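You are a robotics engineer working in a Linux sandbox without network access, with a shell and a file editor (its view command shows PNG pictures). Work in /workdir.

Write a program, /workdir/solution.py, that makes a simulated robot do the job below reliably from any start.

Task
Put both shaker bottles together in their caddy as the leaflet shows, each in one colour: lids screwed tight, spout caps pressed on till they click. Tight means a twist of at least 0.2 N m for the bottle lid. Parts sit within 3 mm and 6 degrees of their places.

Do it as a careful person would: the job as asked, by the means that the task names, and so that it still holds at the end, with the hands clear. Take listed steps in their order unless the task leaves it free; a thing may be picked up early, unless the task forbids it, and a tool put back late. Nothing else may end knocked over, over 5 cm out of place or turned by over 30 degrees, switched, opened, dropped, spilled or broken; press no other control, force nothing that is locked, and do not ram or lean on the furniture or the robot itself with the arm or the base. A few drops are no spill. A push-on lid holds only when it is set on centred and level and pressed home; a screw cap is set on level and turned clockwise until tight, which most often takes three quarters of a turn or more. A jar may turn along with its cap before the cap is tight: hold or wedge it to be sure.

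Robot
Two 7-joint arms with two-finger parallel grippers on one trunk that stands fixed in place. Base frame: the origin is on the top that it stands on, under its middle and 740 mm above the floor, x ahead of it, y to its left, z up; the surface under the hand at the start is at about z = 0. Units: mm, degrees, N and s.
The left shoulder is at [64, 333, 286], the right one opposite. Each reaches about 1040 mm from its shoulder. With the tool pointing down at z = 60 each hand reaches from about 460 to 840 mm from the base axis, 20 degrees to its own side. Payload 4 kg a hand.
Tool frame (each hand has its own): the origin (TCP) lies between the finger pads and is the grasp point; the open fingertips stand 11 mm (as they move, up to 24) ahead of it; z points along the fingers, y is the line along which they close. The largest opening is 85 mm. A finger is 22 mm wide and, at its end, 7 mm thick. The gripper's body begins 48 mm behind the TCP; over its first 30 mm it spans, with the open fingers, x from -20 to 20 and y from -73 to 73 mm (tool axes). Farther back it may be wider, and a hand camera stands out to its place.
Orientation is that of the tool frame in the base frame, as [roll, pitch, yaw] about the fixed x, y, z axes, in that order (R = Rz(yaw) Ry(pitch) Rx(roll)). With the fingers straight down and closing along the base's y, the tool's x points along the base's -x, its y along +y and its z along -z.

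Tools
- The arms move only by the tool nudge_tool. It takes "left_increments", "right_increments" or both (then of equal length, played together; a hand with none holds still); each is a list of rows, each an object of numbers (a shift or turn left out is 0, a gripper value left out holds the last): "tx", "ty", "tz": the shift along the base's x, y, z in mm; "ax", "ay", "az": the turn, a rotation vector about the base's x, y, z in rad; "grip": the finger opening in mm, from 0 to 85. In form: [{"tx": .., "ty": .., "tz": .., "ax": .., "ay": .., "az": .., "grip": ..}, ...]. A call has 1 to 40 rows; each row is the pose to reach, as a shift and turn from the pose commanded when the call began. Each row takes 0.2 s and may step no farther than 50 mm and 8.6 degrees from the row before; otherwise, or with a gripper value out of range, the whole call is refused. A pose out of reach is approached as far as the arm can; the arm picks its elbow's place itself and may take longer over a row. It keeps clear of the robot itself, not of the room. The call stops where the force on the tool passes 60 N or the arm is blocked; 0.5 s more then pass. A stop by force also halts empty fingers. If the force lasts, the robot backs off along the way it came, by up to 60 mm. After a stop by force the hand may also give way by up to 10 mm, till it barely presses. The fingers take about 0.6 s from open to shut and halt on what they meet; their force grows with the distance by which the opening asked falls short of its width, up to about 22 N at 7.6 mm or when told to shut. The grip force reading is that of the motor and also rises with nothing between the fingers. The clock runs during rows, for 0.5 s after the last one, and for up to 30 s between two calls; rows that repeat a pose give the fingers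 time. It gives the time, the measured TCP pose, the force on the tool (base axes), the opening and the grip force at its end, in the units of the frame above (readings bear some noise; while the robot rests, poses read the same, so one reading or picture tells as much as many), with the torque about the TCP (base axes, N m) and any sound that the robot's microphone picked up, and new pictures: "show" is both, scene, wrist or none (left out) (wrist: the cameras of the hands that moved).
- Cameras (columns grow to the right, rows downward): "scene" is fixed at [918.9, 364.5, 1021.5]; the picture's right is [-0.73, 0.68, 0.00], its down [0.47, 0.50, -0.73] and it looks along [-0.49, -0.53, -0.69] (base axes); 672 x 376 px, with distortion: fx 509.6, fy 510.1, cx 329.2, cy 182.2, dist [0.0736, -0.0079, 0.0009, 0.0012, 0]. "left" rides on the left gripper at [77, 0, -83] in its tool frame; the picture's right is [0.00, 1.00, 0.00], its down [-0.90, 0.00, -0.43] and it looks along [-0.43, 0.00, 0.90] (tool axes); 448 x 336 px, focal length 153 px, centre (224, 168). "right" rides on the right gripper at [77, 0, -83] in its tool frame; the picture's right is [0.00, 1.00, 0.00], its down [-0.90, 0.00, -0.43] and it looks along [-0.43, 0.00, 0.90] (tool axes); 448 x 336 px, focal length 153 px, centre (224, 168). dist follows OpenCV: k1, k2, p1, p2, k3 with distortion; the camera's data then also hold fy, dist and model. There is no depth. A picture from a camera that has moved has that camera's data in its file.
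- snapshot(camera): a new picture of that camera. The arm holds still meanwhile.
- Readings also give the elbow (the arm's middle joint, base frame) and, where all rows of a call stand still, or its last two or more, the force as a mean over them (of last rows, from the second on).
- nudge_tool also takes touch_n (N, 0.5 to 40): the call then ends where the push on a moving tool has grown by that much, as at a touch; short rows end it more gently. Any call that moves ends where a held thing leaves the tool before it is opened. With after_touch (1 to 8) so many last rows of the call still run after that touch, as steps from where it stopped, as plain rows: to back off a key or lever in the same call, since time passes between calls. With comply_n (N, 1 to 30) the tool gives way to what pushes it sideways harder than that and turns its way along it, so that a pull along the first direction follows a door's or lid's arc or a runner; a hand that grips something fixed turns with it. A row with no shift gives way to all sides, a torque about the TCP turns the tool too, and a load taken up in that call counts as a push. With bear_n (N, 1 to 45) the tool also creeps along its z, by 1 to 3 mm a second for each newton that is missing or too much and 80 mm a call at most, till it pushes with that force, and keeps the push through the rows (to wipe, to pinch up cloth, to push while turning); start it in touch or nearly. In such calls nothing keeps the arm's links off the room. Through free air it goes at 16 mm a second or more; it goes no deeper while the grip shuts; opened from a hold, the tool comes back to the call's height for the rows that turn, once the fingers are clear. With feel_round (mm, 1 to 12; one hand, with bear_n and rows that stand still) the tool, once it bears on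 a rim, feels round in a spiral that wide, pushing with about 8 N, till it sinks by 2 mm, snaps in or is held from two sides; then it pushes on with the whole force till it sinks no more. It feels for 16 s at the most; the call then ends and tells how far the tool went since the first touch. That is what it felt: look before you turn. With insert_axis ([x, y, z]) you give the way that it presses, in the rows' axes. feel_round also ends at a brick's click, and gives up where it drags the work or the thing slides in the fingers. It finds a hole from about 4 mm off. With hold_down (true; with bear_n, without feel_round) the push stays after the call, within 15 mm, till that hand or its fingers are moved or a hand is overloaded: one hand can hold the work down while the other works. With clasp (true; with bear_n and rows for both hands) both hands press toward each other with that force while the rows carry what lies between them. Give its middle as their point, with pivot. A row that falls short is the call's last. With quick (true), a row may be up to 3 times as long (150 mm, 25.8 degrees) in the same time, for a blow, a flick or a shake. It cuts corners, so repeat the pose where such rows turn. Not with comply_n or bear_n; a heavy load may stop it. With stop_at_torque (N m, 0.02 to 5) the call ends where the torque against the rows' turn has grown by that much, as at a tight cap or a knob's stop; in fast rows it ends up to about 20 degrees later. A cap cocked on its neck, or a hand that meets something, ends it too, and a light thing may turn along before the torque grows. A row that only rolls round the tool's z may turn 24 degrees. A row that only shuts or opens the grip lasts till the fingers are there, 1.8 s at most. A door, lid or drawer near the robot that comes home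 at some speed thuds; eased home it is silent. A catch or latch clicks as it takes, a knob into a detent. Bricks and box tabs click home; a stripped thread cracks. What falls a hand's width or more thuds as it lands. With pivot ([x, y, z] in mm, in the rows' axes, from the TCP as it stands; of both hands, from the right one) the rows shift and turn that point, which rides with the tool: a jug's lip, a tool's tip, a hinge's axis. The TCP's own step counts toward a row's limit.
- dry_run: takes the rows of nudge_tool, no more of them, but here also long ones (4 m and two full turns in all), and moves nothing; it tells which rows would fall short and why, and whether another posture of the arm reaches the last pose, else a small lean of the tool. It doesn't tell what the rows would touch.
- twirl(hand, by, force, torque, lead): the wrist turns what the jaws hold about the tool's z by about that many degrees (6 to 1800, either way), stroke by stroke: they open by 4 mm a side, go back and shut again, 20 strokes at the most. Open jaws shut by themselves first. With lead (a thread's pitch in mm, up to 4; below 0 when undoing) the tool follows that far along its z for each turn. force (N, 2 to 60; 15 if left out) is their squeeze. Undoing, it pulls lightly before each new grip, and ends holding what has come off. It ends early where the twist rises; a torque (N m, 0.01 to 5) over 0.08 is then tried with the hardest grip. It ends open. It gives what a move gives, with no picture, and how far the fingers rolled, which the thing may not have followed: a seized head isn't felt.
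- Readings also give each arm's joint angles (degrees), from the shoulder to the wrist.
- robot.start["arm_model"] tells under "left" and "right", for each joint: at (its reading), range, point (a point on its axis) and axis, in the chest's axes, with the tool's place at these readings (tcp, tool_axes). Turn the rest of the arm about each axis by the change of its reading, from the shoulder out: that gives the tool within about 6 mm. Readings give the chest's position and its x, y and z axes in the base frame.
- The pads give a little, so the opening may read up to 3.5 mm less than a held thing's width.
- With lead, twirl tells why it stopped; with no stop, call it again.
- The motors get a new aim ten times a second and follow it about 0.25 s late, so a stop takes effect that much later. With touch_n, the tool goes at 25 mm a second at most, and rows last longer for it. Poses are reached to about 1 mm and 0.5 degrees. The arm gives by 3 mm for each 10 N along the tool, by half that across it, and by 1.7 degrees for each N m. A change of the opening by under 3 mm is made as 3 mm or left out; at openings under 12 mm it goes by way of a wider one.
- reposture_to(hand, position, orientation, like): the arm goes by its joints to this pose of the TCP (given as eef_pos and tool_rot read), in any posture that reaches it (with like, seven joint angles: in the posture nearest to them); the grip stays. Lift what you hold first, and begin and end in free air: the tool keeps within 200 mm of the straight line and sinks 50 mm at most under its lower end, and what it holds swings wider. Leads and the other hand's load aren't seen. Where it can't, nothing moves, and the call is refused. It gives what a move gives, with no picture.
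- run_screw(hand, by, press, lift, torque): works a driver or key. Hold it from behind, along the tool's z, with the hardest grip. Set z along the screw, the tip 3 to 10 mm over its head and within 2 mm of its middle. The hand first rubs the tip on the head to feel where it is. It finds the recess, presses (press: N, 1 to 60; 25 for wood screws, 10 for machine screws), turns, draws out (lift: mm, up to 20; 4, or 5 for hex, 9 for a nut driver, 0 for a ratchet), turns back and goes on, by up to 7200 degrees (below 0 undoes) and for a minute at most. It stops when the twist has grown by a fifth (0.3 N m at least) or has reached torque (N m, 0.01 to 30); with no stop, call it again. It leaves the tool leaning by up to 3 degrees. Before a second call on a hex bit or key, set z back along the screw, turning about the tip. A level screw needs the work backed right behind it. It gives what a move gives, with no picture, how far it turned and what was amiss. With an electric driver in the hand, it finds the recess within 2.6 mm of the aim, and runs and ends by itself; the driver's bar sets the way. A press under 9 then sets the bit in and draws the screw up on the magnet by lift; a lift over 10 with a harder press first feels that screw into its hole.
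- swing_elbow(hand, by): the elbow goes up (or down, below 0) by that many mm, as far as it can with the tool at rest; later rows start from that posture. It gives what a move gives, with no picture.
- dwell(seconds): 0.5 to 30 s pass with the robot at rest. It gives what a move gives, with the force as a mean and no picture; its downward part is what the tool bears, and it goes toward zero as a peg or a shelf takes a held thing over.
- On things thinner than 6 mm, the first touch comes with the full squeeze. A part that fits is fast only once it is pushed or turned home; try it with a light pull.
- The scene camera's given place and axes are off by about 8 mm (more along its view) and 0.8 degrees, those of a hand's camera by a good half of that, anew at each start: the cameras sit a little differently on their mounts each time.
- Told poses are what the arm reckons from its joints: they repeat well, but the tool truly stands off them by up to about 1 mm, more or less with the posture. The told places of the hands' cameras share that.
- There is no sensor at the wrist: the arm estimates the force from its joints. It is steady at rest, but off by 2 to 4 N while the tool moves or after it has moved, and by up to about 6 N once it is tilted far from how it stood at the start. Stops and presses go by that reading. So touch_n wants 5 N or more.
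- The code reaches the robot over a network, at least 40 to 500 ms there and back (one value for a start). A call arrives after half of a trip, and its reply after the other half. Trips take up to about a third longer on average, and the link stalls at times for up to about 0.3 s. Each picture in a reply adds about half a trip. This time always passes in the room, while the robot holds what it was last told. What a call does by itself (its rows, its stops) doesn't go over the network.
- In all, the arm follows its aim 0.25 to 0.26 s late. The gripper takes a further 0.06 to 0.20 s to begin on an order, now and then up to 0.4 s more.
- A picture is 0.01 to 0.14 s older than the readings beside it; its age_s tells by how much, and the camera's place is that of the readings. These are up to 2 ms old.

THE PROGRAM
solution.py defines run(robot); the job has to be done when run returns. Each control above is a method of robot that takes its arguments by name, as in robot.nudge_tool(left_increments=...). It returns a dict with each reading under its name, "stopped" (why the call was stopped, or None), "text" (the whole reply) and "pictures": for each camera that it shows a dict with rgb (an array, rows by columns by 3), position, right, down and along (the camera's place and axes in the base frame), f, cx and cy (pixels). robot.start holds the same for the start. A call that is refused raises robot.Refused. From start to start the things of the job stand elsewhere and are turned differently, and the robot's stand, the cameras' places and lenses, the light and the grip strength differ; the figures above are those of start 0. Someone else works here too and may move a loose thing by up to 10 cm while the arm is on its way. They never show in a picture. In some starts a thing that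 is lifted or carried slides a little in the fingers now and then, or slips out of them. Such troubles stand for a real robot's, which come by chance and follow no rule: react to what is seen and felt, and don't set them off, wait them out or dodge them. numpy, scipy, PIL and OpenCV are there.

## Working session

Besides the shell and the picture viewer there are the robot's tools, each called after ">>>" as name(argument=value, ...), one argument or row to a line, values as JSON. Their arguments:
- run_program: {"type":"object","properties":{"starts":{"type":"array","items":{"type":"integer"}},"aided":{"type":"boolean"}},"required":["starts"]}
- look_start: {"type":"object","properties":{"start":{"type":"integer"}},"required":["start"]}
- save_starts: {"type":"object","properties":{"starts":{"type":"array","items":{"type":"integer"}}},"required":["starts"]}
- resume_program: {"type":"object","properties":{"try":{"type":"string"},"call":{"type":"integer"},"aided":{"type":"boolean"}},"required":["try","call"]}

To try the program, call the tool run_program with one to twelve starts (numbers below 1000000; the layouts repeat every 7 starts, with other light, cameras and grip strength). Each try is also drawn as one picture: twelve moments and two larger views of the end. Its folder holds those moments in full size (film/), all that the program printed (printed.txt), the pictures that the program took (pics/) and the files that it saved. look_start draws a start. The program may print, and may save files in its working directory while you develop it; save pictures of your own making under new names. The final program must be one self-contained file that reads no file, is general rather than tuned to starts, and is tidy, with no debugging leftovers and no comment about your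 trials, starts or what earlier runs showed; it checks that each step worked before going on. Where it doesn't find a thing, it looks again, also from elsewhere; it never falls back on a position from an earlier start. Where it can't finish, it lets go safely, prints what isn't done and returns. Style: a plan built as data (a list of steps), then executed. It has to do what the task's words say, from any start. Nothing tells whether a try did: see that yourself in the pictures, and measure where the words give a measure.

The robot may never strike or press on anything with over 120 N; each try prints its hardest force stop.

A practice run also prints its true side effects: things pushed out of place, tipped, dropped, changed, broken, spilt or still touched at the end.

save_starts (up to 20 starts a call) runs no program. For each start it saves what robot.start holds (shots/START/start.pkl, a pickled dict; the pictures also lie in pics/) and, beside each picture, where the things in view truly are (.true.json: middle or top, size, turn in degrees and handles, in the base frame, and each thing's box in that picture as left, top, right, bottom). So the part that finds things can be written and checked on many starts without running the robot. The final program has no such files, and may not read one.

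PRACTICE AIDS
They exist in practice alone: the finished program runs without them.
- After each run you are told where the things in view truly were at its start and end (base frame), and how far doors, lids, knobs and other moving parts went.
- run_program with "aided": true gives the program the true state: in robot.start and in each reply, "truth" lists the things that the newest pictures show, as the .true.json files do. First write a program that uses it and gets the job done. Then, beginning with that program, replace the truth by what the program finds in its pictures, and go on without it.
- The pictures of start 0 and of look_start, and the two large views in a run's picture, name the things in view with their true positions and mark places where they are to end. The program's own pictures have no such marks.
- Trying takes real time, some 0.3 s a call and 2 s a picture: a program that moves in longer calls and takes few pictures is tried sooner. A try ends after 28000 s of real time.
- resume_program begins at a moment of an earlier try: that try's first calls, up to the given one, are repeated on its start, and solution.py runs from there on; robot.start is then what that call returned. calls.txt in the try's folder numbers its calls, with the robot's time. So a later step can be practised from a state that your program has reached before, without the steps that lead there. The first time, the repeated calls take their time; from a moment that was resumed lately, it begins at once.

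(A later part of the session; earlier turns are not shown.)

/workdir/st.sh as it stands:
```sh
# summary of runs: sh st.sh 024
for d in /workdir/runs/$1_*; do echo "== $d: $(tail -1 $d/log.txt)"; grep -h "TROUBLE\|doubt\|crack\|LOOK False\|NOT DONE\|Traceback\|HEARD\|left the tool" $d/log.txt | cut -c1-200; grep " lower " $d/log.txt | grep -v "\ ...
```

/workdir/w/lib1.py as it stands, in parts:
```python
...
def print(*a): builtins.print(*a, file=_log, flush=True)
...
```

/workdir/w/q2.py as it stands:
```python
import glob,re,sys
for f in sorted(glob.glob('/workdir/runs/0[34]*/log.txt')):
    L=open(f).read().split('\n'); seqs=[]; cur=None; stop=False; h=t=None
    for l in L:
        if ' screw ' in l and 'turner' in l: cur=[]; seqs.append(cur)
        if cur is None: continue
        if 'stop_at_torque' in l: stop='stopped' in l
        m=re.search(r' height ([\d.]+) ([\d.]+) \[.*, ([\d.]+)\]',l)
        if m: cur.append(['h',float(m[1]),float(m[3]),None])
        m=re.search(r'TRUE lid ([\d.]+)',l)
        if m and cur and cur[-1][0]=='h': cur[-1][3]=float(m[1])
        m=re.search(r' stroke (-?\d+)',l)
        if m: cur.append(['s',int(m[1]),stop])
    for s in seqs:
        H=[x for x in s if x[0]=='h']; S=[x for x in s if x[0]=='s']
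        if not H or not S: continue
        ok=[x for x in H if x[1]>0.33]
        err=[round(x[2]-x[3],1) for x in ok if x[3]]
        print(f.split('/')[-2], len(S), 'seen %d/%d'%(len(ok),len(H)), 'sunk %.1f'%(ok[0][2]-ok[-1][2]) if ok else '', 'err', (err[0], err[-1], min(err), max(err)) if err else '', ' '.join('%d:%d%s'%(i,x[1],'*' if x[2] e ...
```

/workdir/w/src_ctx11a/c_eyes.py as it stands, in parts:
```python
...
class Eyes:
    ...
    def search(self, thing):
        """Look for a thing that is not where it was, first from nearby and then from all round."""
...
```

>>> run_program(
  starts=[120,121,123,97,98,99,124,125,126,127,128,129],
  aided=true,
)

```text
start 120: the program ran to its end; ended at 1054 s after 682 calls; force stops 0; side effects: none; picture: runs/045_start120/film.png
truly, at the start (base frame, mm): bottle caddy middle [206.0, -323.0, 17.0], turned 103.0 degrees; shaker bottle middle [180.0, -595.0, 62.0], turned 90.0 degrees; mixing ball middle [290.0, -595.0, 18.0], turned 90.0 degrees; strainer grid middle [219.0, -52.0, 17.0], turned 91.0 degrees; shaker bottle middle [180.0, -685.0, 52.0], turned 90.0 degrees; mixing ball middle [290.0, -685.0, 18.0], turned 90.0 degrees; strainer grid middle [217.0, 38.0, 17.0], turned 91.0 degrees; bottle lid middle [132.0, 37.0, 22.0], turned 91.0 degrees; spout cap middle [292.0, 40.0, 12.0], turned 91.0 degrees; bottle lid middle [134.0, -53.0, 22.0], turned 91.0 degrees; spout cap middle [294.0, -50.0, 12.0], turned 91.0 degrees; bottle tray middle [230.0, -640.0, 8.0], turned 90.0 degrees; napkin middle [49.0, -957.0, 18.0], its own corners [[85.0, -911.0, 1.0], [134.0, -979.0, 15.0], [20.0, -1058.0, 1.0], [-67.0, -847.0, 1.0]], 32% lying open; bottle lid tray middle [208.0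, -7.0, 8.0], turned 91.0 degrees
truly, at the end (base frame, mm): bottle caddy middle [203.0, -323.0, 17.0], turned 102.0 degrees; shaker bottle middle [214.0, -373.0, 68.0], turned 132.0 degrees; mixing ball middle [190.0, -283.0, 29.0], turned 152.0 degrees; strainer grid middle [213.0, -373.0, 125.0], turned 5.0 degrees; shaker bottle middle [192.0, -275.0, 58.0], turned 163.0 degrees; strainer grid middle [192.0, -274.0, 105.0], turned 62.0 degrees; bottle lid middle [214.0, -373.0, 132.0], turned 178.0 degrees; spout cap middle [214.0, -373.0, 148.0], turned 16.0 degrees; bottle lid middle [192.0, -275.0, 112.0], turned -104.0 degrees; spout cap middle [192.0, -275.0, 128.0], turned 76.0 degrees; bottle tray middle [230.0, -640.0, 8.0], turned 90.0 degrees; napkin middle [49.0, -957.0, 18.0], its own corners [[85.0, -911.0, 1.0], [134.0, -979.0, 15.0], [20.0, -1058.0, 1.0], [-67.0, -847.0, 1.0]], 32% lying open
DONE

start 121: the program ran to its end; ended at 1181 s after 619 calls; force stops 0; side effects: none; picture: runs/045_start121/film.png
truly, at the start (base frame, mm): bottle caddy middle [205.0, -378.0, 17.0], turned -94.0 degrees; shaker bottle middle [229.0, -118.0, 62.0], turned -90.0 degrees; mixing ball middle [119.0, -118.0, 18.0], turned -90.0 degrees; strainer grid middle [161.0, -660.0, 17.0], turned -96.0 degrees; shaker bottle middle [229.0, -28.0, 52.0], turned -90.0 degrees; mixing ball middle [119.0, -28.0, 18.0], turned -90.0 degrees; strainer grid middle [151.0, -750.0, 17.0], turned -96.0 degrees; bottle lid middle [235.0, -759.0, 22.0], turned -96.0 degrees; spout cap middle [76.0, -741.0, 12.0], turned -96.0 degrees; bottle lid middle [245.0, -670.0, 22.0], turned -96.0 degrees; spout cap middle [86.0, -652.0, 12.0],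 turned -96.0 degrees; bottle lid tray middle [166.0, -706.0, 8.0], turned -96.0 degrees; bottle tray middle [179.0, -73.0, 8.0], turned -90.0 degrees; napkin middle [351.0, 257.0, 18.0], its own corners [[315.0, 211.0, 1.0], [266.0, 279.0, 15.0], [380.0, 358.0, 1.0], [467.0, 147.0, 1.0]], 32% lying open; shaker leaflet middle [479.0, -355.0, 133.0], turned -85.0 degrees
truly, at the end (base frame, mm): bottle caddy middle [205.0, -379.0, 17.0], turned -94.0 degrees; shaker bottle middle [208.0, -330.0, 68.0], turned -108.0 degrees; mixing ball middle [204.0, -437.0, 29.0], turned 159.0 degrees; shaker bottle middle [202.0, -429.0, 58.0], turned 172.0 degrees; bottle lid middle [208.0, -330.0, 132.0], turned 156.0 degrees; spout cap middle [208.0, -330.0, 148.0], turned -7.0 degrees; bottle lid middle [202.0, -429.0, 112.0], turned 105.0 degrees; spout cap middle [202.0, -429.0, 128.0], turned -51.0 degrees; napkin middle [351.0, 257.0, 18.0], its own corners [[315.0, 211.0, 1.0], [266.0, 279.0, 15.0], [380.0, 358.0, 1.0], [467.0, 147.0, 1.0]], 32% lying open; bottle lid tray middle [166.0, -706.0, 8.0], turned -96.0 degrees
DONE

start 123: the program ran to its end; ended at 1018 s after 653 calls; force stops 0; side effects: none; picture: runs/045_start123/film.png
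truly, at the start (base frame, mm): bottle caddy middle [195.0, -352.0, 17.0], turned 99.0 degrees; shaker bottle middle [172.0, -587.0, 62.0], turned 93.0 degrees; mixing ball middle [282.0, -582.0, 18.0], turned 93.0 degrees; strainer grid middle [227.0, -61.0, 17.0], turned 87.0 degrees; shaker bottle middle [176.0, -677.0, 52.0], turned 93.0 degrees; mixing ball middle [286.0, -672.0, 18.0], turned 93.0 degrees; strainer grid middle [232.0, 29.0, 17.0], turned 87.0 degrees; bottle lid middle [147.0, 33.0, 22.0], turned 87.0 degrees; spout cap middle [307.0, 24.0, 12.0], turned 87.0 degrees; bottle lid middle [143.0, -57.0, 22.0], turned 87.0 degrees; spout cap middle [302.0, -65.0, 12.0], turned 87.0 degrees; bottle lid tray middle [220.0, -16.0, 8.0], turned 87.0 degrees; bottle tray middle [224.0, -629.0, 8.0], turned 93.0 degrees; napkin middle [49.0, -957.0, 18.0], its own corners [[84.0, -911.0, 1.0], [134.0, -979.0, 15.0], [20.0, -1058.0, 1.0], [-68.0, -847.0, 1.0]], 32% lying open
truly, at the end (base frame, mm): bottle caddy middle [195.0, -350.0, 17.0], turned 98.0 degrees; shaker bottle middle [203.0, -400.0, 68.0], turned 132.0 degrees; mixing ball middle [183.0, -295.0, 29.0], turned 160.0 degrees; strainer grid middle [203.0, -400.0, 125.0], turned 0.0 degrees; shaker bottle middle [187.0, -301.0, 58.0], turned -180.0 degrees; strainer grid middle [187.0, -302.0, 105.0], turned 65.0 degrees; bottle lid middle [203.0, -400.0, 132.0], turned 162.0 degrees; spout cap middle [203.0, -400.0, 148.0], turned -3.0 degrees; bottle lid middle [187.0, -301.0, 112.0], turned -65.0 degrees; spout cap middle [187.0, -301.0, 128.0], turned 73.0 degrees; bottle tray middle [224.0, -629.0, 8.0], turned 93.0 degrees; napkin middle [49.0, -957.0, 18.0], its own corners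 [[84.0, -911.0, 1.0], [134.0, -979.0, 15.0], [20.0, -1058.0, 1.0], [-68.0, -847.0, 1.0]], 32% lying open
DONE

start 97: the program ran to its end; ended at 1088 s after 667 calls; force stops 0; side effects: none; picture: runs/045_start97/film.png
truly, at the start (base frame, mm): bottle caddy middle [200.0, -351.0, 17.0], turned 77.0 degrees; shaker bottle middle [172.0, -599.0, 62.0], turned 91.0 degrees; mixing ball middle [282.0, -597.0, 18.0], turned 91.0 degrees; strainer grid middle [262.0, -57.0, 17.0], turned 100.0 degrees; shaker bottle middle [173.0, -689.0, 52.0], turned 91.0 degrees; mixing ball middle [283.0, -687.0, 18.0], turned 91.0 degrees; strainer grid middle [247.0, 32.0, 17.0], turned 100.0 degrees; bottle lid middle [163.0, 17.0, 22.0], turned 100.0 degrees; spout cap middle [321.0, 44.0, 12.0], turned 100.0 degrees; bottle lid middle [179.0, -72.0, 22.0], turned 100.0 degrees; spout cap middle [336.0, -44.0, 12.0], turned 100.0 degrees; bottle tray middle [222.0, -643.0, 8.0], turned 91.0 degrees; bottle lid tray middle [245.0, -15.0, 8.0], turned 100.0 degrees; napkin middle [49.0, -957.0, 18.0], its own corners [[84.0, -911.0, 1.0], [134.0, -979.0, 15.0], [20.0, -1058.0, 1.0], [-68.0, -847.0, 1.0]], 32% lying open
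truly, at the end (base frame, mm): bottle caddy middle [200.0, -349.0, 17.0], turned 76.0 degrees; shaker bottle middle [189.0, -399.0, 68.0], turned 131.0 degrees; mixing ball middle [207.0, -308.0, 29.0], turned 140.0 degrees; strainer grid middle [190.0, -399.0, 125.0], turned 20.0 degrees; shaker bottle middle [211.0, -301.0, 58.0], turned 179.0 degrees; strainer grid middle [211.0, -301.0, 105.0], turned 84.0 degrees; bottle lid middle [189.0, -399.0, 132.0], turned 170.0 degrees; spout cap middle [189.0, -399.0, 148.0], turned 9.0 degrees; bottle lid middle [211.0, -301.0, 112.0], turned -81.0 degrees; spout cap middle [211.0, -301.0, 128.0], turned 85.0 degrees; bottle tray middle [222.0, -643.0, 8.0], turned 91.0 degrees; napkin middle [49.0, -957.0, 18.0], its own corners [[84.0, -911.0, 1.0], [134.0, -979.0, 15.0], [20.0, -1058.0, 1.0], [-68.0, -847.0, 1.0]], 32% lying open
DONE

start 98: the program ran to its end; ended at 1109 s after 651 calls; force stops 0; side effects: none; picture: runs/045_start98/film.png
truly, at the start (base frame, mm): bottle caddy middle [205.0, -308.0, 17.0], turned 98.0 degrees; shaker bottle middle [180.0, -595.0, 62.0], turned 90.0 degrees; mixing ball middle [290.0, -595.0, 18.0], turned 90.0 degrees; strainer grid middle [240.0, -57.0, 17.0], turned 87.0 degrees; shaker bottle middle [180.0, -685.0, 52.0], turned 90.0 degrees; mixing ball middle [290.0, -685.0, 18.0], turned 90.0 degrees; strainer grid middle [244.0, 33.0, 17.0], turned 87.0 degrees; bottle lid middle [159.0, 37.0, 22.0], turned 87.0 degrees; spout cap middle [319.0, 30.0, 12.0], turned 87.0 degrees; bottle lid middle [155.0, -53.0, 22.0], turned 87.0 degrees; spout cap middle [315.0, -60.0, 12.0], turned 87.0 degrees; bottle tray middle [230.0, -640.0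, 8.0], turned 90.0 degrees; napkin middle [49.0, -957.0, 18.0], its own corners [[85.0, -911.0, 1.0], [134.0, -979.0, 15.0], [20.0, -1058.0, 1.0], [-67.0, -847.0, 1.0]], 32% lying open; shaker leaflet middle [-107.0, -367.0, 133.0], turned 89.0 degrees; bottle lid tray middle [232.0, -12.0, 8.0], turned 87.0 degrees
truly, at the end (base frame, mm): bottle caddy middle [205.0, -308.0, 17.0], turned 97.0 degrees; shaker bottle middle [212.0, -359.0, 68.0], turned 147.0 degrees; mixing ball middle [197.0, -268.0, 29.0], turned 164.0 degrees; strainer grid middle [211.0, -359.0, 125.0], turned 85.0 degrees; shaker bottle middle [199.0, -259.0, 58.0], turned -168.0 degrees; strainer grid middle [199.0, -258.0, 105.0], turned 76.0 degrees; bottle lid middle [212.0, -359.0, 132.0], turned 178.0 degrees; spout cap middle [212.0, -359.0, 148.0], turned 28.0 degrees; bottle lid middle [199.0, -259.0, 112.0], turned -95.0 degrees; spout cap middle [199.0, -259.0, 128.0], turned 73.0 degrees; bottle tray middle [230.0, -640.0, 8.0], turned 90.0 degrees; napkin middle [49.0, -957.0, 18.0], its own corners [[85.0, -911.0, 1.0], [134.0, -979.0, 15.0], [20.0, -1058.0, 1.0], [-67.0, -847.0, 1.0]], 32% lying open
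DONE

start 99: the program ran to its end; ended at 1225 s after 665 calls; force stops 0; side effects: none; picture: runs/045_start99/film.png
truly, at the start (base frame, mm): bottle caddy middle [206.0, -323.0, 17.0], turned 103.0 degrees; shaker bottle middle [180.0, -595.0, 62.0], turned 90.0 degrees; mixing ball middle [290.0, -595.0, 18.0], turned 90.0 degrees; strainer grid middle [219.0, -52.0, 17.0], turned 91.0 degrees; shaker bottle middle [180.0, -685.0, 52.0], turned 90.0 degrees; mixing ball middle [290.0, -685.0, 18.0], turned 90.0 degrees; strainer grid middle [217.0, 38.0, 17.0], turned 91.0 degrees; bottle lid middle [132.0, 37.0, 22.0], turned 91.0 degrees; spout cap middle [292.0, 40.0, 12.0], turned 91.0 degrees; bottle lid middle [134.0, -53.0, 22.0], turned 91.0 degrees; spout cap middle [294.0, -50.0, 12.0], turned 91.0 degrees; bottle tray middle [230.0, -640.0, 8.0], turned 90.0 degrees; napkin middle [49.0, -957.0, 18.0], its own corners [[84.0, -911.0, 1.0], [134.0, -979.0, 15.0], [20.0, -1058.0, 1.0], [-68.0, -847.0, 1.0]], 32% lying open; bottle lid tray middle [208.0, -7.0, 8.0], turned 91.0 degrees
truly, at the end (base frame, mm): bottle caddy middle [205.0, -321.0, 17.0], turned 102.0 degrees; shaker bottle middle [216.0, -370.0, 68.0], turned 134.0 degrees; strainer grid middle [216.0, -370.0, 125.0], turned 9.0 degrees; shaker bottle middle [194.0, -273.0, 58.0], turned 171.0 degrees; strainer grid middle [195.0, -273.0, 105.0], turned 68.0 degrees; bottle lid middle [216.0, -370.0, 132.0], turned -180.0 degrees; spout cap middle [216.0, -370.0, 148.0], turned 16.0 degrees; bottle lid middle [194.0, -273.0, 112.0], turned -93.0 degrees; spout cap middle [194.0, -273.0, 128.0], turned 60.0 degrees; bottle tray middle [230.0, -640.0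, 8.0], turned 90.0 degrees; napkin middle [49.0, -957.0, 18.0], its own corners [[84.0, -911.0, 1.0], [134.0, -979.0, 15.0], [20.0, -1058.0, 1.0], [-68.0, -847.0, 1.0]], 32% lying open
DONE

start 124: the program ran to its end; ended at 1025 s after 641 calls; force stops 0; side effects: none; picture: runs/045_start124/film.png
truly, at the start (base frame, mm): bottle caddy middle [214.0, -319.0, 17.0], turned 102.0 degrees; shaker bottle middle [230.0, -545.0, 62.0], turned 90.0 degrees; mixing ball middle [340.0, -545.0, 18.0], turned 90.0 degrees; strainer grid middle [293.0, 5.0, 17.0], turned 90.0 degrees; shaker bottle middle [230.0, -635.0, 52.0], turned 90.0 degrees; mixing ball middle [340.0, -635.0, 18.0], turned 90.0 degrees; strainer grid middle [293.0, 95.0, 17.0], turned 90.0 degrees; bottle lid middle [208.0, 95.0, 22.0], turned 90.0 degrees; spout cap middle [368.0, 95.0, 12.0], turned 90.0 degrees; bottle lid middle [208.0, 5.0, 22.0], turned 90.0 degrees; spout cap middle [368.0, 5.0, 12.0], turned 90.0 degrees; bottle tray middle [280.0, -590.0, 8.0], turned 90.0 degrees; bottle lid tray middle [283.0, 50.0, 8.0], turned 90.0 degrees
truly, at the end (base frame, mm): bottle caddy middle [216.0, -318.0, 17.0], turned 103.0 degrees; shaker bottle middle [228.0, -367.0, 68.0], turned 131.0 degrees; strainer grid middle [228.0, -367.0, 125.0], turned 7.0 degrees; shaker bottle middle [204.0, -270.0, 58.0], turned 171.0 degrees; mixing ball middle [205.0, -278.0, 29.0], turned 153.0 degrees; strainer grid middle [203.0, -270.0, 105.0], turned 44.0 degrees; bottle lid middle [228.0, -367.0, 132.0], turned 179.0 degrees; spout cap middle [228.0, -367.0, 148.0], turned 30.0 degrees; bottle lid middle [204.0, -270.0, 112.0], turned -106.0 degrees; spout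 cap middle [204.0, -270.0, 128.0], turned 61.0 degrees; napkin middle [99.0, -907.0, 18.0], its own corners [[135.0, -861.0, 1.0], [184.0, -929.0, 15.0], [70.0, -1008.0, 1.0], [-17.0, -797.0, 1.0]], 32% lying open; bottle tray middle [280.0, -590.0, 8.0], turned 90.0 degrees
DONE

start 125: the program ran to its end; ended at 1069 s after 671 calls; force stops 0; side effects: none; picture: runs/045_start125/film.png
truly, at the start (base frame, mm): bottle caddy middle [200.0, -351.0, 17.0], turned 77.0 degrees; shaker bottle middle [172.0, -599.0, 62.0], turned 91.0 degrees; mixing ball middle [282.0, -597.0, 18.0], turned 91.0 degrees; strainer grid middle [262.0, -57.0, 17.0], turned 100.0 degrees; shaker bottle middle [173.0, -689.0, 52.0], turned 91.0 degrees; mixing ball middle [283.0, -687.0, 18.0], turned 91.0 degrees; strainer grid middle [247.0, 32.0, 17.0], turned 100.0 degrees; bottle lid middle [163.0, 17.0, 22.0], turned 100.0 degrees; spout cap middle [321.0, 45.0, 12.0], turned 100.0 degrees; bottle lid middle [179.0, -72.0, 22.0], turned 100.0 degrees; spout cap middle [336.0, -44.0, 12.0], turned 100.0 degrees; bottle tray middle [222.0, -643.0, 8.0], turned 91.0 degrees; bottle lid tray middle [245.0, -14.0, 8.0], turned 100.0 degrees; napkin middle [49.0, -957.0, 18.0], its own corners [[85.0, -911.0, 1.0], [134.0, -979.0, 15.0], [20.0, -1058.0, 1.0], [-67.0, -847.0, 1.0]], 32% lying open
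truly, at the end (base frame, mm): bottle caddy middle [199.0, -351.0, 17.0], turned 77.0 degrees; shaker bottle middle [189.0, -400.0, 68.0], turned 131.0 degrees; mixing ball middle [207.0, -310.0, 29.0], turned 141.0 degrees; strainer grid middle [188.0, -400.0, 125.0], turned 21.0 degrees; shaker bottle middle [210.0, -303.0, 58.0], turned 179.0 degrees; strainer grid middle [209.0, -303.0, 105.0], turned 89.0 degrees; bottle lid middle [189.0, -400.0, 132.0], turned 170.0 degrees; spout cap middle [189.0, -400.0, 148.0], turned 10.0 degrees; bottle lid middle [210.0, -303.0, 112.0], turned -81.0 degrees; spout cap middle [210.0, -303.0, 128.0], turned 85.0 degrees; bottle tray middle [222.0, -643.0, 8.0], turned 91.0 degrees; napkin middle [49.0, -957.0, 18.0], its own corners [[85.0, -911.0, 1.0], [134.0, -979.0, 15.0], [20.0, -1058.0, 1.0], [-67.0, -847.0, 1.0]], 32% lying open
Mishap: the yellow bottle has slipped out of the fingers
DONE

start 126: the program ran to its end; ended at 969 s after 620 calls; force stops 0; side effects: none; picture: runs/045_start126/film.png
truly, at the start (base frame, mm): bottle caddy middle [205.0, -308.0, 17.0], turned 98.0 degrees; shaker bottle middle [180.0, -595.0, 62.0], turned 90.0 degrees; mixing ball middle [290.0, -595.0, 18.0], turned 90.0 degrees; strainer grid middle [240.0, -57.0, 17.0], turned 87.0 degrees; shaker bottle middle [180.0, -685.0, 52.0], turned 90.0 degrees; mixing ball middle [290.0, -685.0, 18.0], turned 90.0 degrees; strainer grid middle [244.0, 33.0, 17.0], turned 87.0 degrees; bottle lid middle [159.0, 37.0, 22.0], turned 87.0 degrees; spout cap middle [319.0, 30.0, 12.0], turned 87.0 degrees; bottle lid middle [155.0, -53.0, 22.0], turned 87.0 degrees; spout cap middle [315.0, -60.0,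 12.0], turned 87.0 degrees; bottle tray middle [230.0, -640.0, 8.0], turned 90.0 degrees; bottle lid tray middle [232.0, -12.0, 8.0], turned 87.0 degrees; napkin middle [49.0, -957.0, 18.0], its own corners [[85.0, -911.0, 1.0], [134.0, -979.0, 15.0], [20.0, -1058.0, 1.0], [-67.0, -847.0, 1.0]], 32% lying open; shaker leaflet middle [-107.0, -367.0, 133.0], turned 89.0 degrees
truly, at the end (base frame, mm): bottle caddy middle [205.0, -308.0, 17.0], turned 98.0 degrees; shaker bottle middle [213.0, -357.0, 68.0], turned 147.0 degrees; strainer grid middle [213.0, -355.0, 125.0], turned 87.0 degrees; shaker bottle middle [199.0, -258.0, 58.0], turned -167.0 degrees; strainer grid middle [199.0, -259.0, 105.0], turned 70.0 degrees; bottle lid middle [213.0, -357.0, 132.0], turned 177.0 degrees; spout cap middle [213.0, -357.0, 148.0], turned 27.0 degrees; bottle lid middle [199.0, -258.0, 112.0], turned -94.0 degrees; spout cap middle [199.0, -258.0, 128.0], turned 72.0 degrees; bottle tray middle [230.0, -640.0, 8.0], turned 90.0 degrees; napkin middle [49.0, -957.0, 18.0], its own corners [[85.0, -911.0, 1.0], [134.0, -979.0, 15.0], [20.0, -1058.0, 1.0], [-67.0, -847.0, 1.0]], 32% lying open
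DONE

start 127: the program ran to its end; ended at 1149 s after 679 calls; force stops 0; side effects: none; picture: runs/045_start127/film.png
truly, at the start (base frame, mm): bottle caddy middle [206.0, -323.0, 17.0], turned 103.0 degrees; shaker bottle middle [180.0, -595.0, 62.0], turned 90.0 degrees; mixing ball middle [290.0, -595.0, 18.0], turned 90.0 degrees; strainer grid middle [219.0, -52.0, 17.0], turned 91.0 degrees; shaker bottle middle [180.0, -685.0, 52.0], turned 90.0 degrees; mixing ball middle [290.0, -685.0, 18.0], turned 90.0 degrees; strainer grid middle [217.0, 38.0, 17.0], turned 91.0 degrees; bottle lid middle [132.0, 37.0, 22.0], turned 91.0 degrees; spout cap middle [292.0, 40.0, 12.0], turned 91.0 degrees; bottle lid middle [134.0, -53.0, 22.0], turned 91.0 degrees; spout cap middle [294.0, -50.0, 12.0], turned 91.0 degrees; bottle tray middle [230.0, -640.0, 8.0], turned 90.0 degrees; napkin middle [49.0, -957.0, 18.0], its own corners [[84.0, -911.0, 1.0], [134.0, -979.0, 15.0], [20.0, -1058.0, 1.0], [-68.0, -847.0, 1.0]], 32% lying open; bottle lid tray middle [208.0, -7.0, 8.0], turned 91.0 degrees
truly, at the end (base frame, mm): bottle caddy middle [207.0, -322.0, 17.0], turned 102.0 degrees; shaker bottle middle [218.0, -371.0, 68.0], turned 131.0 degrees; strainer grid middle [218.0, -371.0, 125.0], turned 5.0 degrees; shaker bottle middle [196.0, -274.0, 58.0], turned 160.0 degrees; strainer grid middle [196.0, -274.0, 105.0], turned 74.0 degrees; bottle lid middle [218.0, -371.0, 132.0], turned 178.0 degrees; spout cap middle [218.0, -371.0, 148.0], turned 16.0 degrees; bottle lid middle [196.0, -274.0, 112.0], turned -109.0 degrees; spout cap middle [196.0, -274.0, 128.0], turned 62.0 degrees; bottle tray middle [230.0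, -640.0, 8.0], turned 90.0 degrees; napkin middle [49.0, -957.0, 18.0], its own corners [[84.0, -911.0, 1.0], [134.0, -979.0, 15.0], [20.0, -1058.0, 1.0], [-68.0, -847.0, 1.0]], 32% lying open
DONE

start 128: the program ran to its end; ended at 1079 s after 648 calls; force stops 0; side effects: none; picture: runs/045_start128/film.png
truly, at the start (base frame, mm): bottle caddy middle [205.0, -377.0, 17.0], turned -94.0 degrees; shaker bottle middle [229.0, -118.0, 62.0], turned -90.0 degrees; mixing ball middle [119.0, -118.0, 18.0], turned -90.0 degrees; strainer grid middle [161.0, -660.0, 17.0], turned -96.0 degrees; shaker bottle middle [229.0, -28.0, 52.0], turned -90.0 degrees; mixing ball middle [119.0, -28.0, 18.0], turned -90.0 degrees; strainer grid middle [151.0, -750.0, 17.0], turned -96.0 degrees; bottle lid middle [235.0, -759.0, 22.0], turned -96.0 degrees; spout cap middle [76.0, -741.0, 12.0], turned -96.0 degrees; bottle lid middle [245.0, -670.0, 22.0], turned -96.0 degrees; spout cap middle [86.0, -652.0, 12.0], turned -96.0 degrees; bottle lid tray middle [166.0, -706.0, 8.0], turned -96.0 degrees; shaker leaflet middle [479.0, -355.0, 133.0], turned -85.0 degrees
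truly, at the end (base frame, mm): bottle caddy middle [205.0, -379.0, 17.0], turned -94.0 degrees; shaker bottle middle [208.0, -330.0, 68.0], turned -108.0 degrees; shaker bottle middle [202.0, -430.0, 58.0], turned 169.0 degrees; mixing ball middle [205.0, -433.0, 29.0], turned 164.0 degrees; bottle lid middle [208.0, -330.0, 132.0], turned 156.0 degrees; spout cap middle [208.0, -330.0, 148.0], turned -11.0 degrees; bottle lid middle [202.0, -430.0, 112.0], turned 112.0 degrees; spout cap middle [202.0, -430.0, 128.0], turned -51.0 degrees; napkin middle [351.0, 257.0, 18.0], its own corners [[315.0, 211.0, 1.0], [265.0, 279.0, 15.0], [380.0, 358.0, 1.0], [467.0, 148.0, 1.0]], 32% lying open; bottle lid tray middle [166.0, -706.0, 8.0], turned -96.0 degrees
DONE

start 129: the program ran to its end; ended at 1197 s after 601 calls; force stops 0; side effects: none; picture: runs/045_start129/film.png
truly, at the start (base frame, mm): bottle caddy middle [222.0, -382.0, 17.0], turned 127.0 degrees; shaker bottle middle [180.0, -595.0, 62.0], turned 90.0 degrees; mixing ball middle [290.0, -595.0, 18.0], turned 90.0 degrees; strainer grid middle [237.0, -48.0, 17.0], turned 103.0 degrees; shaker bottle middle [180.0, -685.0, 52.0], turned 90.0 degrees; mixing ball middle [290.0, -685.0, 18.0], turned 90.0 degrees; strainer grid middle [218.0, 39.0, 17.0], turned 103.0 degrees; bottle lid middle [135.0, 21.0, 22.0], turned 103.0 degrees; spout cap middle [291.0, 56.0, 12.0], turned 103.0 degrees; bottle lid middle [155.0, -67.0, 22.0], turned 103.0 degrees; spout cap middle [311.0, -32.0, 12.0], turned 103.0 degrees; bottle lid tray middle [218.0, -7.0, 8.0], turned 103.0 degrees; bottle tray middle [230.0, -640.0, 8.0], turned 90.0 degrees; napkin middle [49.0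, -957.0, 18.0], its own corners [[84.0, -911.0, 1.0], [134.0, -979.0, 15.0], [20.0, -1058.0, 1.0], [-68.0, -847.0, 1.0]], 32% lying open
truly, at the end (base frame, mm): bottle caddy middle [222.0, -381.0, 17.0], turned 127.0 degrees; shaker bottle middle [253.0, -421.0, 68.0], turned 132.0 degrees; mixing ball middle [196.0, -335.0, 29.0], turned 125.0 degrees; strainer grid middle [253.0, -421.0, 125.0], turned 4.0 degrees; shaker bottle middle [191.0, -341.0, 58.0], turned 143.0 degrees; bottle lid middle [253.0, -421.0, 132.0], turned 176.0 degrees; spout cap middle [253.0, -421.0, 148.0], turned 14.0 degrees; bottle lid middle [191.0, -341.0, 112.0], turned -158.0 degrees; spout cap middle [191.0, -341.0, 128.0], turned 43.0 degrees; bottle tray middle [230.0, -640.0, 8.0], turned 90.0 degrees; napkin middle [49.0, -957.0, 18.0], its own corners [[84.0, -911.0, 1.0], [134.0, -979.0, 15.0], [20.0, -1058.0, 1.0], [-68.0, -847.0, 1.0]], 32% lying open
DONE
```

```bash
cd /workdir; sh st.sh 045; python w/q2.py | grep "^045"; grep -h " bed " runs/045*/log.txt | head; python - <<'E'
import glob,re,collections,numpy as np
Q=collections.defaultdict(list)
for f in glob.glob('/workdir/runs/045*/log.txt'):
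    L=open(f).read().split('\n'); placed=None
    for l in L:
        m=re.search(r' lower (.*?) \[.* short (.*)',l)
        if m: placed=m[1]; Q['short '+m[1]].append((-float(m[2]),f.split('/')[-2][4:]))
        if 'STEP' in l: placed=None
        m=re.search(r' look (.*?) ([\d.]+) ([\d.]+) \[',l)
        if m: Q[('seat ' if m[1]==placed else 'look ')+m[1]].append((float(m[2]),f.split('/')[-2][4:]))
for k,v in sorted(Q.items()):
    v.sort(); print(k,len(v),v[:3],np.median([a for a,b in v]).round(2))
E
```

```text
== /workdir/runs/045_start120: 1054.1 #682 real time 1555 cpu 40
 225.5 #126 lower teal bottle [1.  0.8 0. ] short 17.7
 230.4 #130 lower teal bottle [-0.2  1.3  0. ] short 17.7
 235.5 #134 lower teal bottle [-1.2  0.5  0. ] short 16.8
 241.6 #138 lower teal bottle [-1.  -0.8  0. ] short 0.8
 376.3 #233 found teal grid 0.73 [229.5   5.2   4. ] [0. 0. 1.]
== /workdir/runs/045_start121: 1180.3 #618 real time 1731 cpu 38
== /workdir/runs/045_start123: 1018.0 #652 real time 1581 cpu 38
 344.8 #209 found teal grid 0.74 [261.1  15.2   4. ] [0. 0. 1.]
== /workdir/runs/045_start124: 1024.5 #639 real time 1504 cpu 43
 198.2 #105 lower yellow bottle [1.  0.8 0. ] short 17.6
 203.2 #109 lower yellow bottle [-0.2  1.3  0. ] short 17.5
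 208.1 #113 lower yellow bottle [-1.2  0.5  0. ] short 17.6
 215.6 #118 lower yellow bottle [-1.  -0.8  0. ] short -0.8
== /workdir/runs/045_start125: 1069.1 #671 real time 1548 cpu 40
 155.5 #81    . nud r 9 [172.7, -688.1, 153.4] [-75.  22.] F [-1.5, 0.8, -0.4] w 0.0 q [-72  35   2  92  -1  75  -1]  stopped in row 5 (right hand): the held thing left the tool; the commanded pose is
 155.5 #81 TROUBLE the yellow bottle has slipped out of the fingers
 171.7 #92 found yellow bottle 0.67 [ 172.3 -681.9    3.3] [-0. -0.  1.]
== /workdir/runs/045_start126:  969.0 #620 real time 1463 cpu 39
== /workdir/runs/045_start127: 1148.9 #679 real time 1726 cpu 42
== /workdir/runs/045_start128: 1078.7 #647 real time 1577 cpu 39
== /workdir/runs/045_start129: 1196.9 #601 real time 1850 cpu 37
 178.2 #75 found yellow bottle 0.6 [ 239.  -674.2    4. ] [0. 0. 1.]
== /workdir/runs/045_start97: 1088.1 #667 real time 1564 cpu 37
 189.6 #100 lower yellow bottle [1.  0.8 0. ] short 17.3
 195.9 #105 lower yellow bottle [-0.2  1.3  0. ] short 17.6
 204.7 #111 lower yellow bottle [-1.2  0.5  0. ] short -1.1
== /workdir/runs/045_start98: 1108.9 #651 real time 1647 cpu 41
== /workdir/runs/045_start99: 1225.1 #665 real time 1751 cpu 40
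 218.5 #104 lower yellow bottle [1.  0.8 0. ] short 18.5
 227.0 #110 lower yellow bottle [-0.2  1.3  0. ] short 18.2
 235.5 #115 lower yellow bottle [-1.2  0.5  0. ] short -0.2
1088.8 #589 found yellow cap 0.75 [290.5   0.7   4. ] [0. 0. 1.]
045_start120 15 seen 16/16 sunk 5.6 err (0.0, 0.4, -0.1, 1.2) 13:37* 14:19*
045_start120 15 seen 16/16 sunk 6.0 err (-0.9, -0.9, -1.2, -0.1) 13:24* 14:18*
045_start121 15 seen 16/16 sunk 5.5 err (-1.1, -0.6, -1.2, -0.1) 13:24* 14:33*
045_start121 15 seen 16/16 sunk 6.0 err (0.2, 0.2, -0.3, 0.7) 13:38* 14:10*
045_start123 15 seen 16/16 sunk 5.6 err (3.2, 3.6, 2.9, 3.8) 13:33* 14:3*
045_start123 15 seen 16/16 sunk 5.9 err (-0.6, -0.5, -0.6, 0.3) 13:35* 14:4*
045_start124 15 seen 16/16 sunk 6.1 err (0.2, 0.1, -1.5, 1.2) 13:29* 14:4*
045_start124 15 seen 16/16 sunk 6.3 err (0.1, -0.2, -0.2, 0.9) 13:18* 14:4*
045_start125 19 seen 20/20 sunk 6.1 err (-0.9, -1.1, -1.1, 1.2) 17:16* 18:18*
045_start125 15 seen 16/16 sunk 6.1 err (-0.4, -0.5, -0.7, 0.4) 13:35* 14:9*
045_start126 15 seen 16/16 sunk 5.8 err (-1.4, -1.2, -1.4, -0.4) 13:38* 14:10*
045_start126 15 seen 16/16 sunk 6.2 err (-0.6, -0.8, -0.8, 0.2) 13:26* 14:5*
045_start127 19 seen 20/20 sunk 8.0 err (0.6, -1.4, -1.5, 1.4) 15:27*
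045_start127 18 seen 19/19 sunk 5.7 err (-0.9, -0.6, -0.9, 0.2) 15:16* 17:21*
045_start128 15 seen 16/16 sunk 5.8 err (-0.8, -0.6, -1.3, -0.3) 13:26* 14:3*
045_start128 15 seen 16/16 sunk 6.0 err (0.4, 0.4, 0.2, 1.3) 13:23* 14:20*
045_start129 15 seen 16/16 sunk 6.3 err (-0.4, -0.8, -0.9, 0.2) 13:30* 14:4*
045_start129 15 seen 16/16 sunk 5.8 err (-0.8, -0.6, -0.9, 0.0) 13:38* 14:10*
045_start97 17 seen 18/18 sunk 6.2 err (-1.4, -1.6, -1.6, 1.3) 15:16* 16:18*
045_start97 15 seen 16/16 sunk 6.1 err (-0.7, -0.8, -0.8, -0.0) 13:34* 14:7*
045_start98 15 seen 16/16 sunk 6.2 err (-0.7, -0.9, -1.0, 0.0) 13:26* 14:10*
045_start98 15 seen 16/16 sunk 6.0 err (-0.7, -0.7, -0.8, -0.0) 13:25* 14:5*
045_start99 15 seen 16/16 sunk 6.4 err (-0.1, -0.6, -0.6, 0.8) 13:25* 14:18*
045_start99 16 seen 17/17 sunk 6.2 err (1.2, 1.0, 1.0, 2.0) 14:17* 15:16*
 452.9 #287 bed 2 180 0.0
 459.8 #293 bed 2 0 -0.2
 465.7 #298 bed 2 90 -0.2
 472.9 #304 bed 2 270 0.1
 479.9 #310 bed 0 0 -0.1
 658.8 #416 bed 2 180 0.0
 665.5 #422 bed 2 0 -0.2
 672.2 #428 bed 2 90 -0.1
 678.1 #433 bed 2 270 0.0
 684.8 #439 bed 0 0 -0.2
look ball for the teal bottle 24 [(0.37, 'start128'), (0.48, 'start129'), (0.52, 'start129')] 0.61
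look ball for the yellow bottle 32 [(0.35, 'start128'), (0.36, 'start128'), (0.37, 'start128')] 0.63
look caddy 29 [(0.52, 'start120'), (0.52, 'start120'), (0.52, 'start128')] 0.7
look teal bottle 60 [(0.58, 'start121'), (0.6, 'start128'), (0.61, 'start121')] 0.8
look teal cap 24 [(0.69, 'start128'), (0.73, 'start128'), (0.74, 'start120')] 0.82
look teal grid 28 [(0.0, 'start120'), (0.0, 'start123'), (0.72, 'start125')] 0.86
look teal lid 36 [(0.83, 'start120'), (0.85, 'start128'), (0.85, 'start97')] 0.92
look yellow bottle 64 [(0.0, 'start129'), (0.5, 'start124'), (0.54, 'start128')] 0.68
look yellow cap 26 [(0.0, 'start99'), (0.68, 'start97'), (0.76, 'start124')] 0.87
look yellow grid 24 [(0.7, 'start121'), (0.72, 'start129'), (0.74, 'start128')] 0.86
look yellow lid 36 [(0.62, 'start97'), (0.7, 'start97'), (0.81, 'start124')] 0.89
seat ball for the teal bottle 12 [(0.5, 'start125'), (0.52, 'start121'), (0.56, 'start98')] 0.66
seat ball for the yellow bottle 12 [(0.34, 'start123'), (0.35, 'start128'), (0.47, 'start120')] 0.55
seat teal bottle 12 [(0.84, 'start124'), (0.84, 'start99'), (0.85, 'start125')] 0.87
seat teal grid 12 [(0.59, 'start128'), (0.61, 'start98'), (0.67, 'start124')] 0.7
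seat teal lid 24 [(0.77, 'start97'), (0.78, 'start128'), (0.84, 'start125')] 0.92
seat yellow bottle 12 [(0.68, 'start127'), (0.68, 'start129'), (0.68, 'start99')] 0.78
seat yellow grid 12 [(0.71, 'start125'), (0.72, 'start128'), (0.74, 'start127')] 0.8
seat yellow lid 24 [(0.61, 'start120'), (0.7, 'start127'), (0.72, 'start124')] 0.88
short ball for the teal bottle 12 [(-0.6, 'start124'), (-0.6, 'start128'), (-0.6, 'start98')] 0.15
short ball for the yellow bottle 12 [(-0.7, 'start126'), (-0.4, 'start99'), (-0.2, 'start123')] 0.05
short teal bottle 17 [(-18.5, 'start120'), (-17.7, 'start120'), (-17.7, 'start120')] -0.2
short teal cap 12 [(-0.5, 'start124'), (-0.4, 'start126'), (-0.3, 'start123')] -0.15
short teal grid 12 [(-0.3, 'start98'), (-0.1, 'start123'), (-0.0, 'start127')] 0.25
short teal lid 12 [(-1.4, 'start123'), (-0.5, 'start121'), (-0.2, 'start127')] 0.05
short yellow bottle 26 [(-18.5, 'start99'), (-18.3, 'start99'), (-18.3, 'start99')] -17.3
short yellow cap 12 [(-0.6, 'start97'), (-0.5, 'start98'), (-0.4, 'start99')] -0.2
short yellow grid 12 [(-0.2, 'start123'), (-0.2, 'start97'), (-0.2, 'start98')] 0.2
short yellow lid 12 [(-0.7, 'start98'), (-0.5, 'start120'), (-0.4, 'start127')] -0.1
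```

```bash
cd /workdir && python final.py && cp solution.py w/final_046.py && grep -n "note(\|checkpoint\|open(" solution.py; grep -n "#" solution.py | grep -v "# ----"
```

```text
1664 lines; longest 120
442:            # Beyond the work area other things may stand, such as the leaflet: keep above a slope there.
474:        # Wood, shadows and the colour of the light all lie along one warm-to-cool line; the parts lie off it.
526:            # The steel ball has no colour of its own, but a glint that outshines all round it.
530:            # A cap is evenly bright, whereas an open spout shows dark.
903:        # Only now is it likely to have rolled far away.
1146:            # The arm picks its elbow's place itself, and may have let it sink toward something.
1161:                # Over a longer hop the arm may choose another way than the one that was checked.
1411:    # The ball drops in from above: any deeper, and the fingertips could wedge in the bottle's mouth.
1529:        # A lid that resists before it has sunk or gone a full turn round is cocked, not tight.
1532:        # Weak fingers slip on the tight lid before the wrist feels it: then it has to be seen to sink no more.
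1627:# The leaflet's steps in their order; within a step either colour may go first.
```

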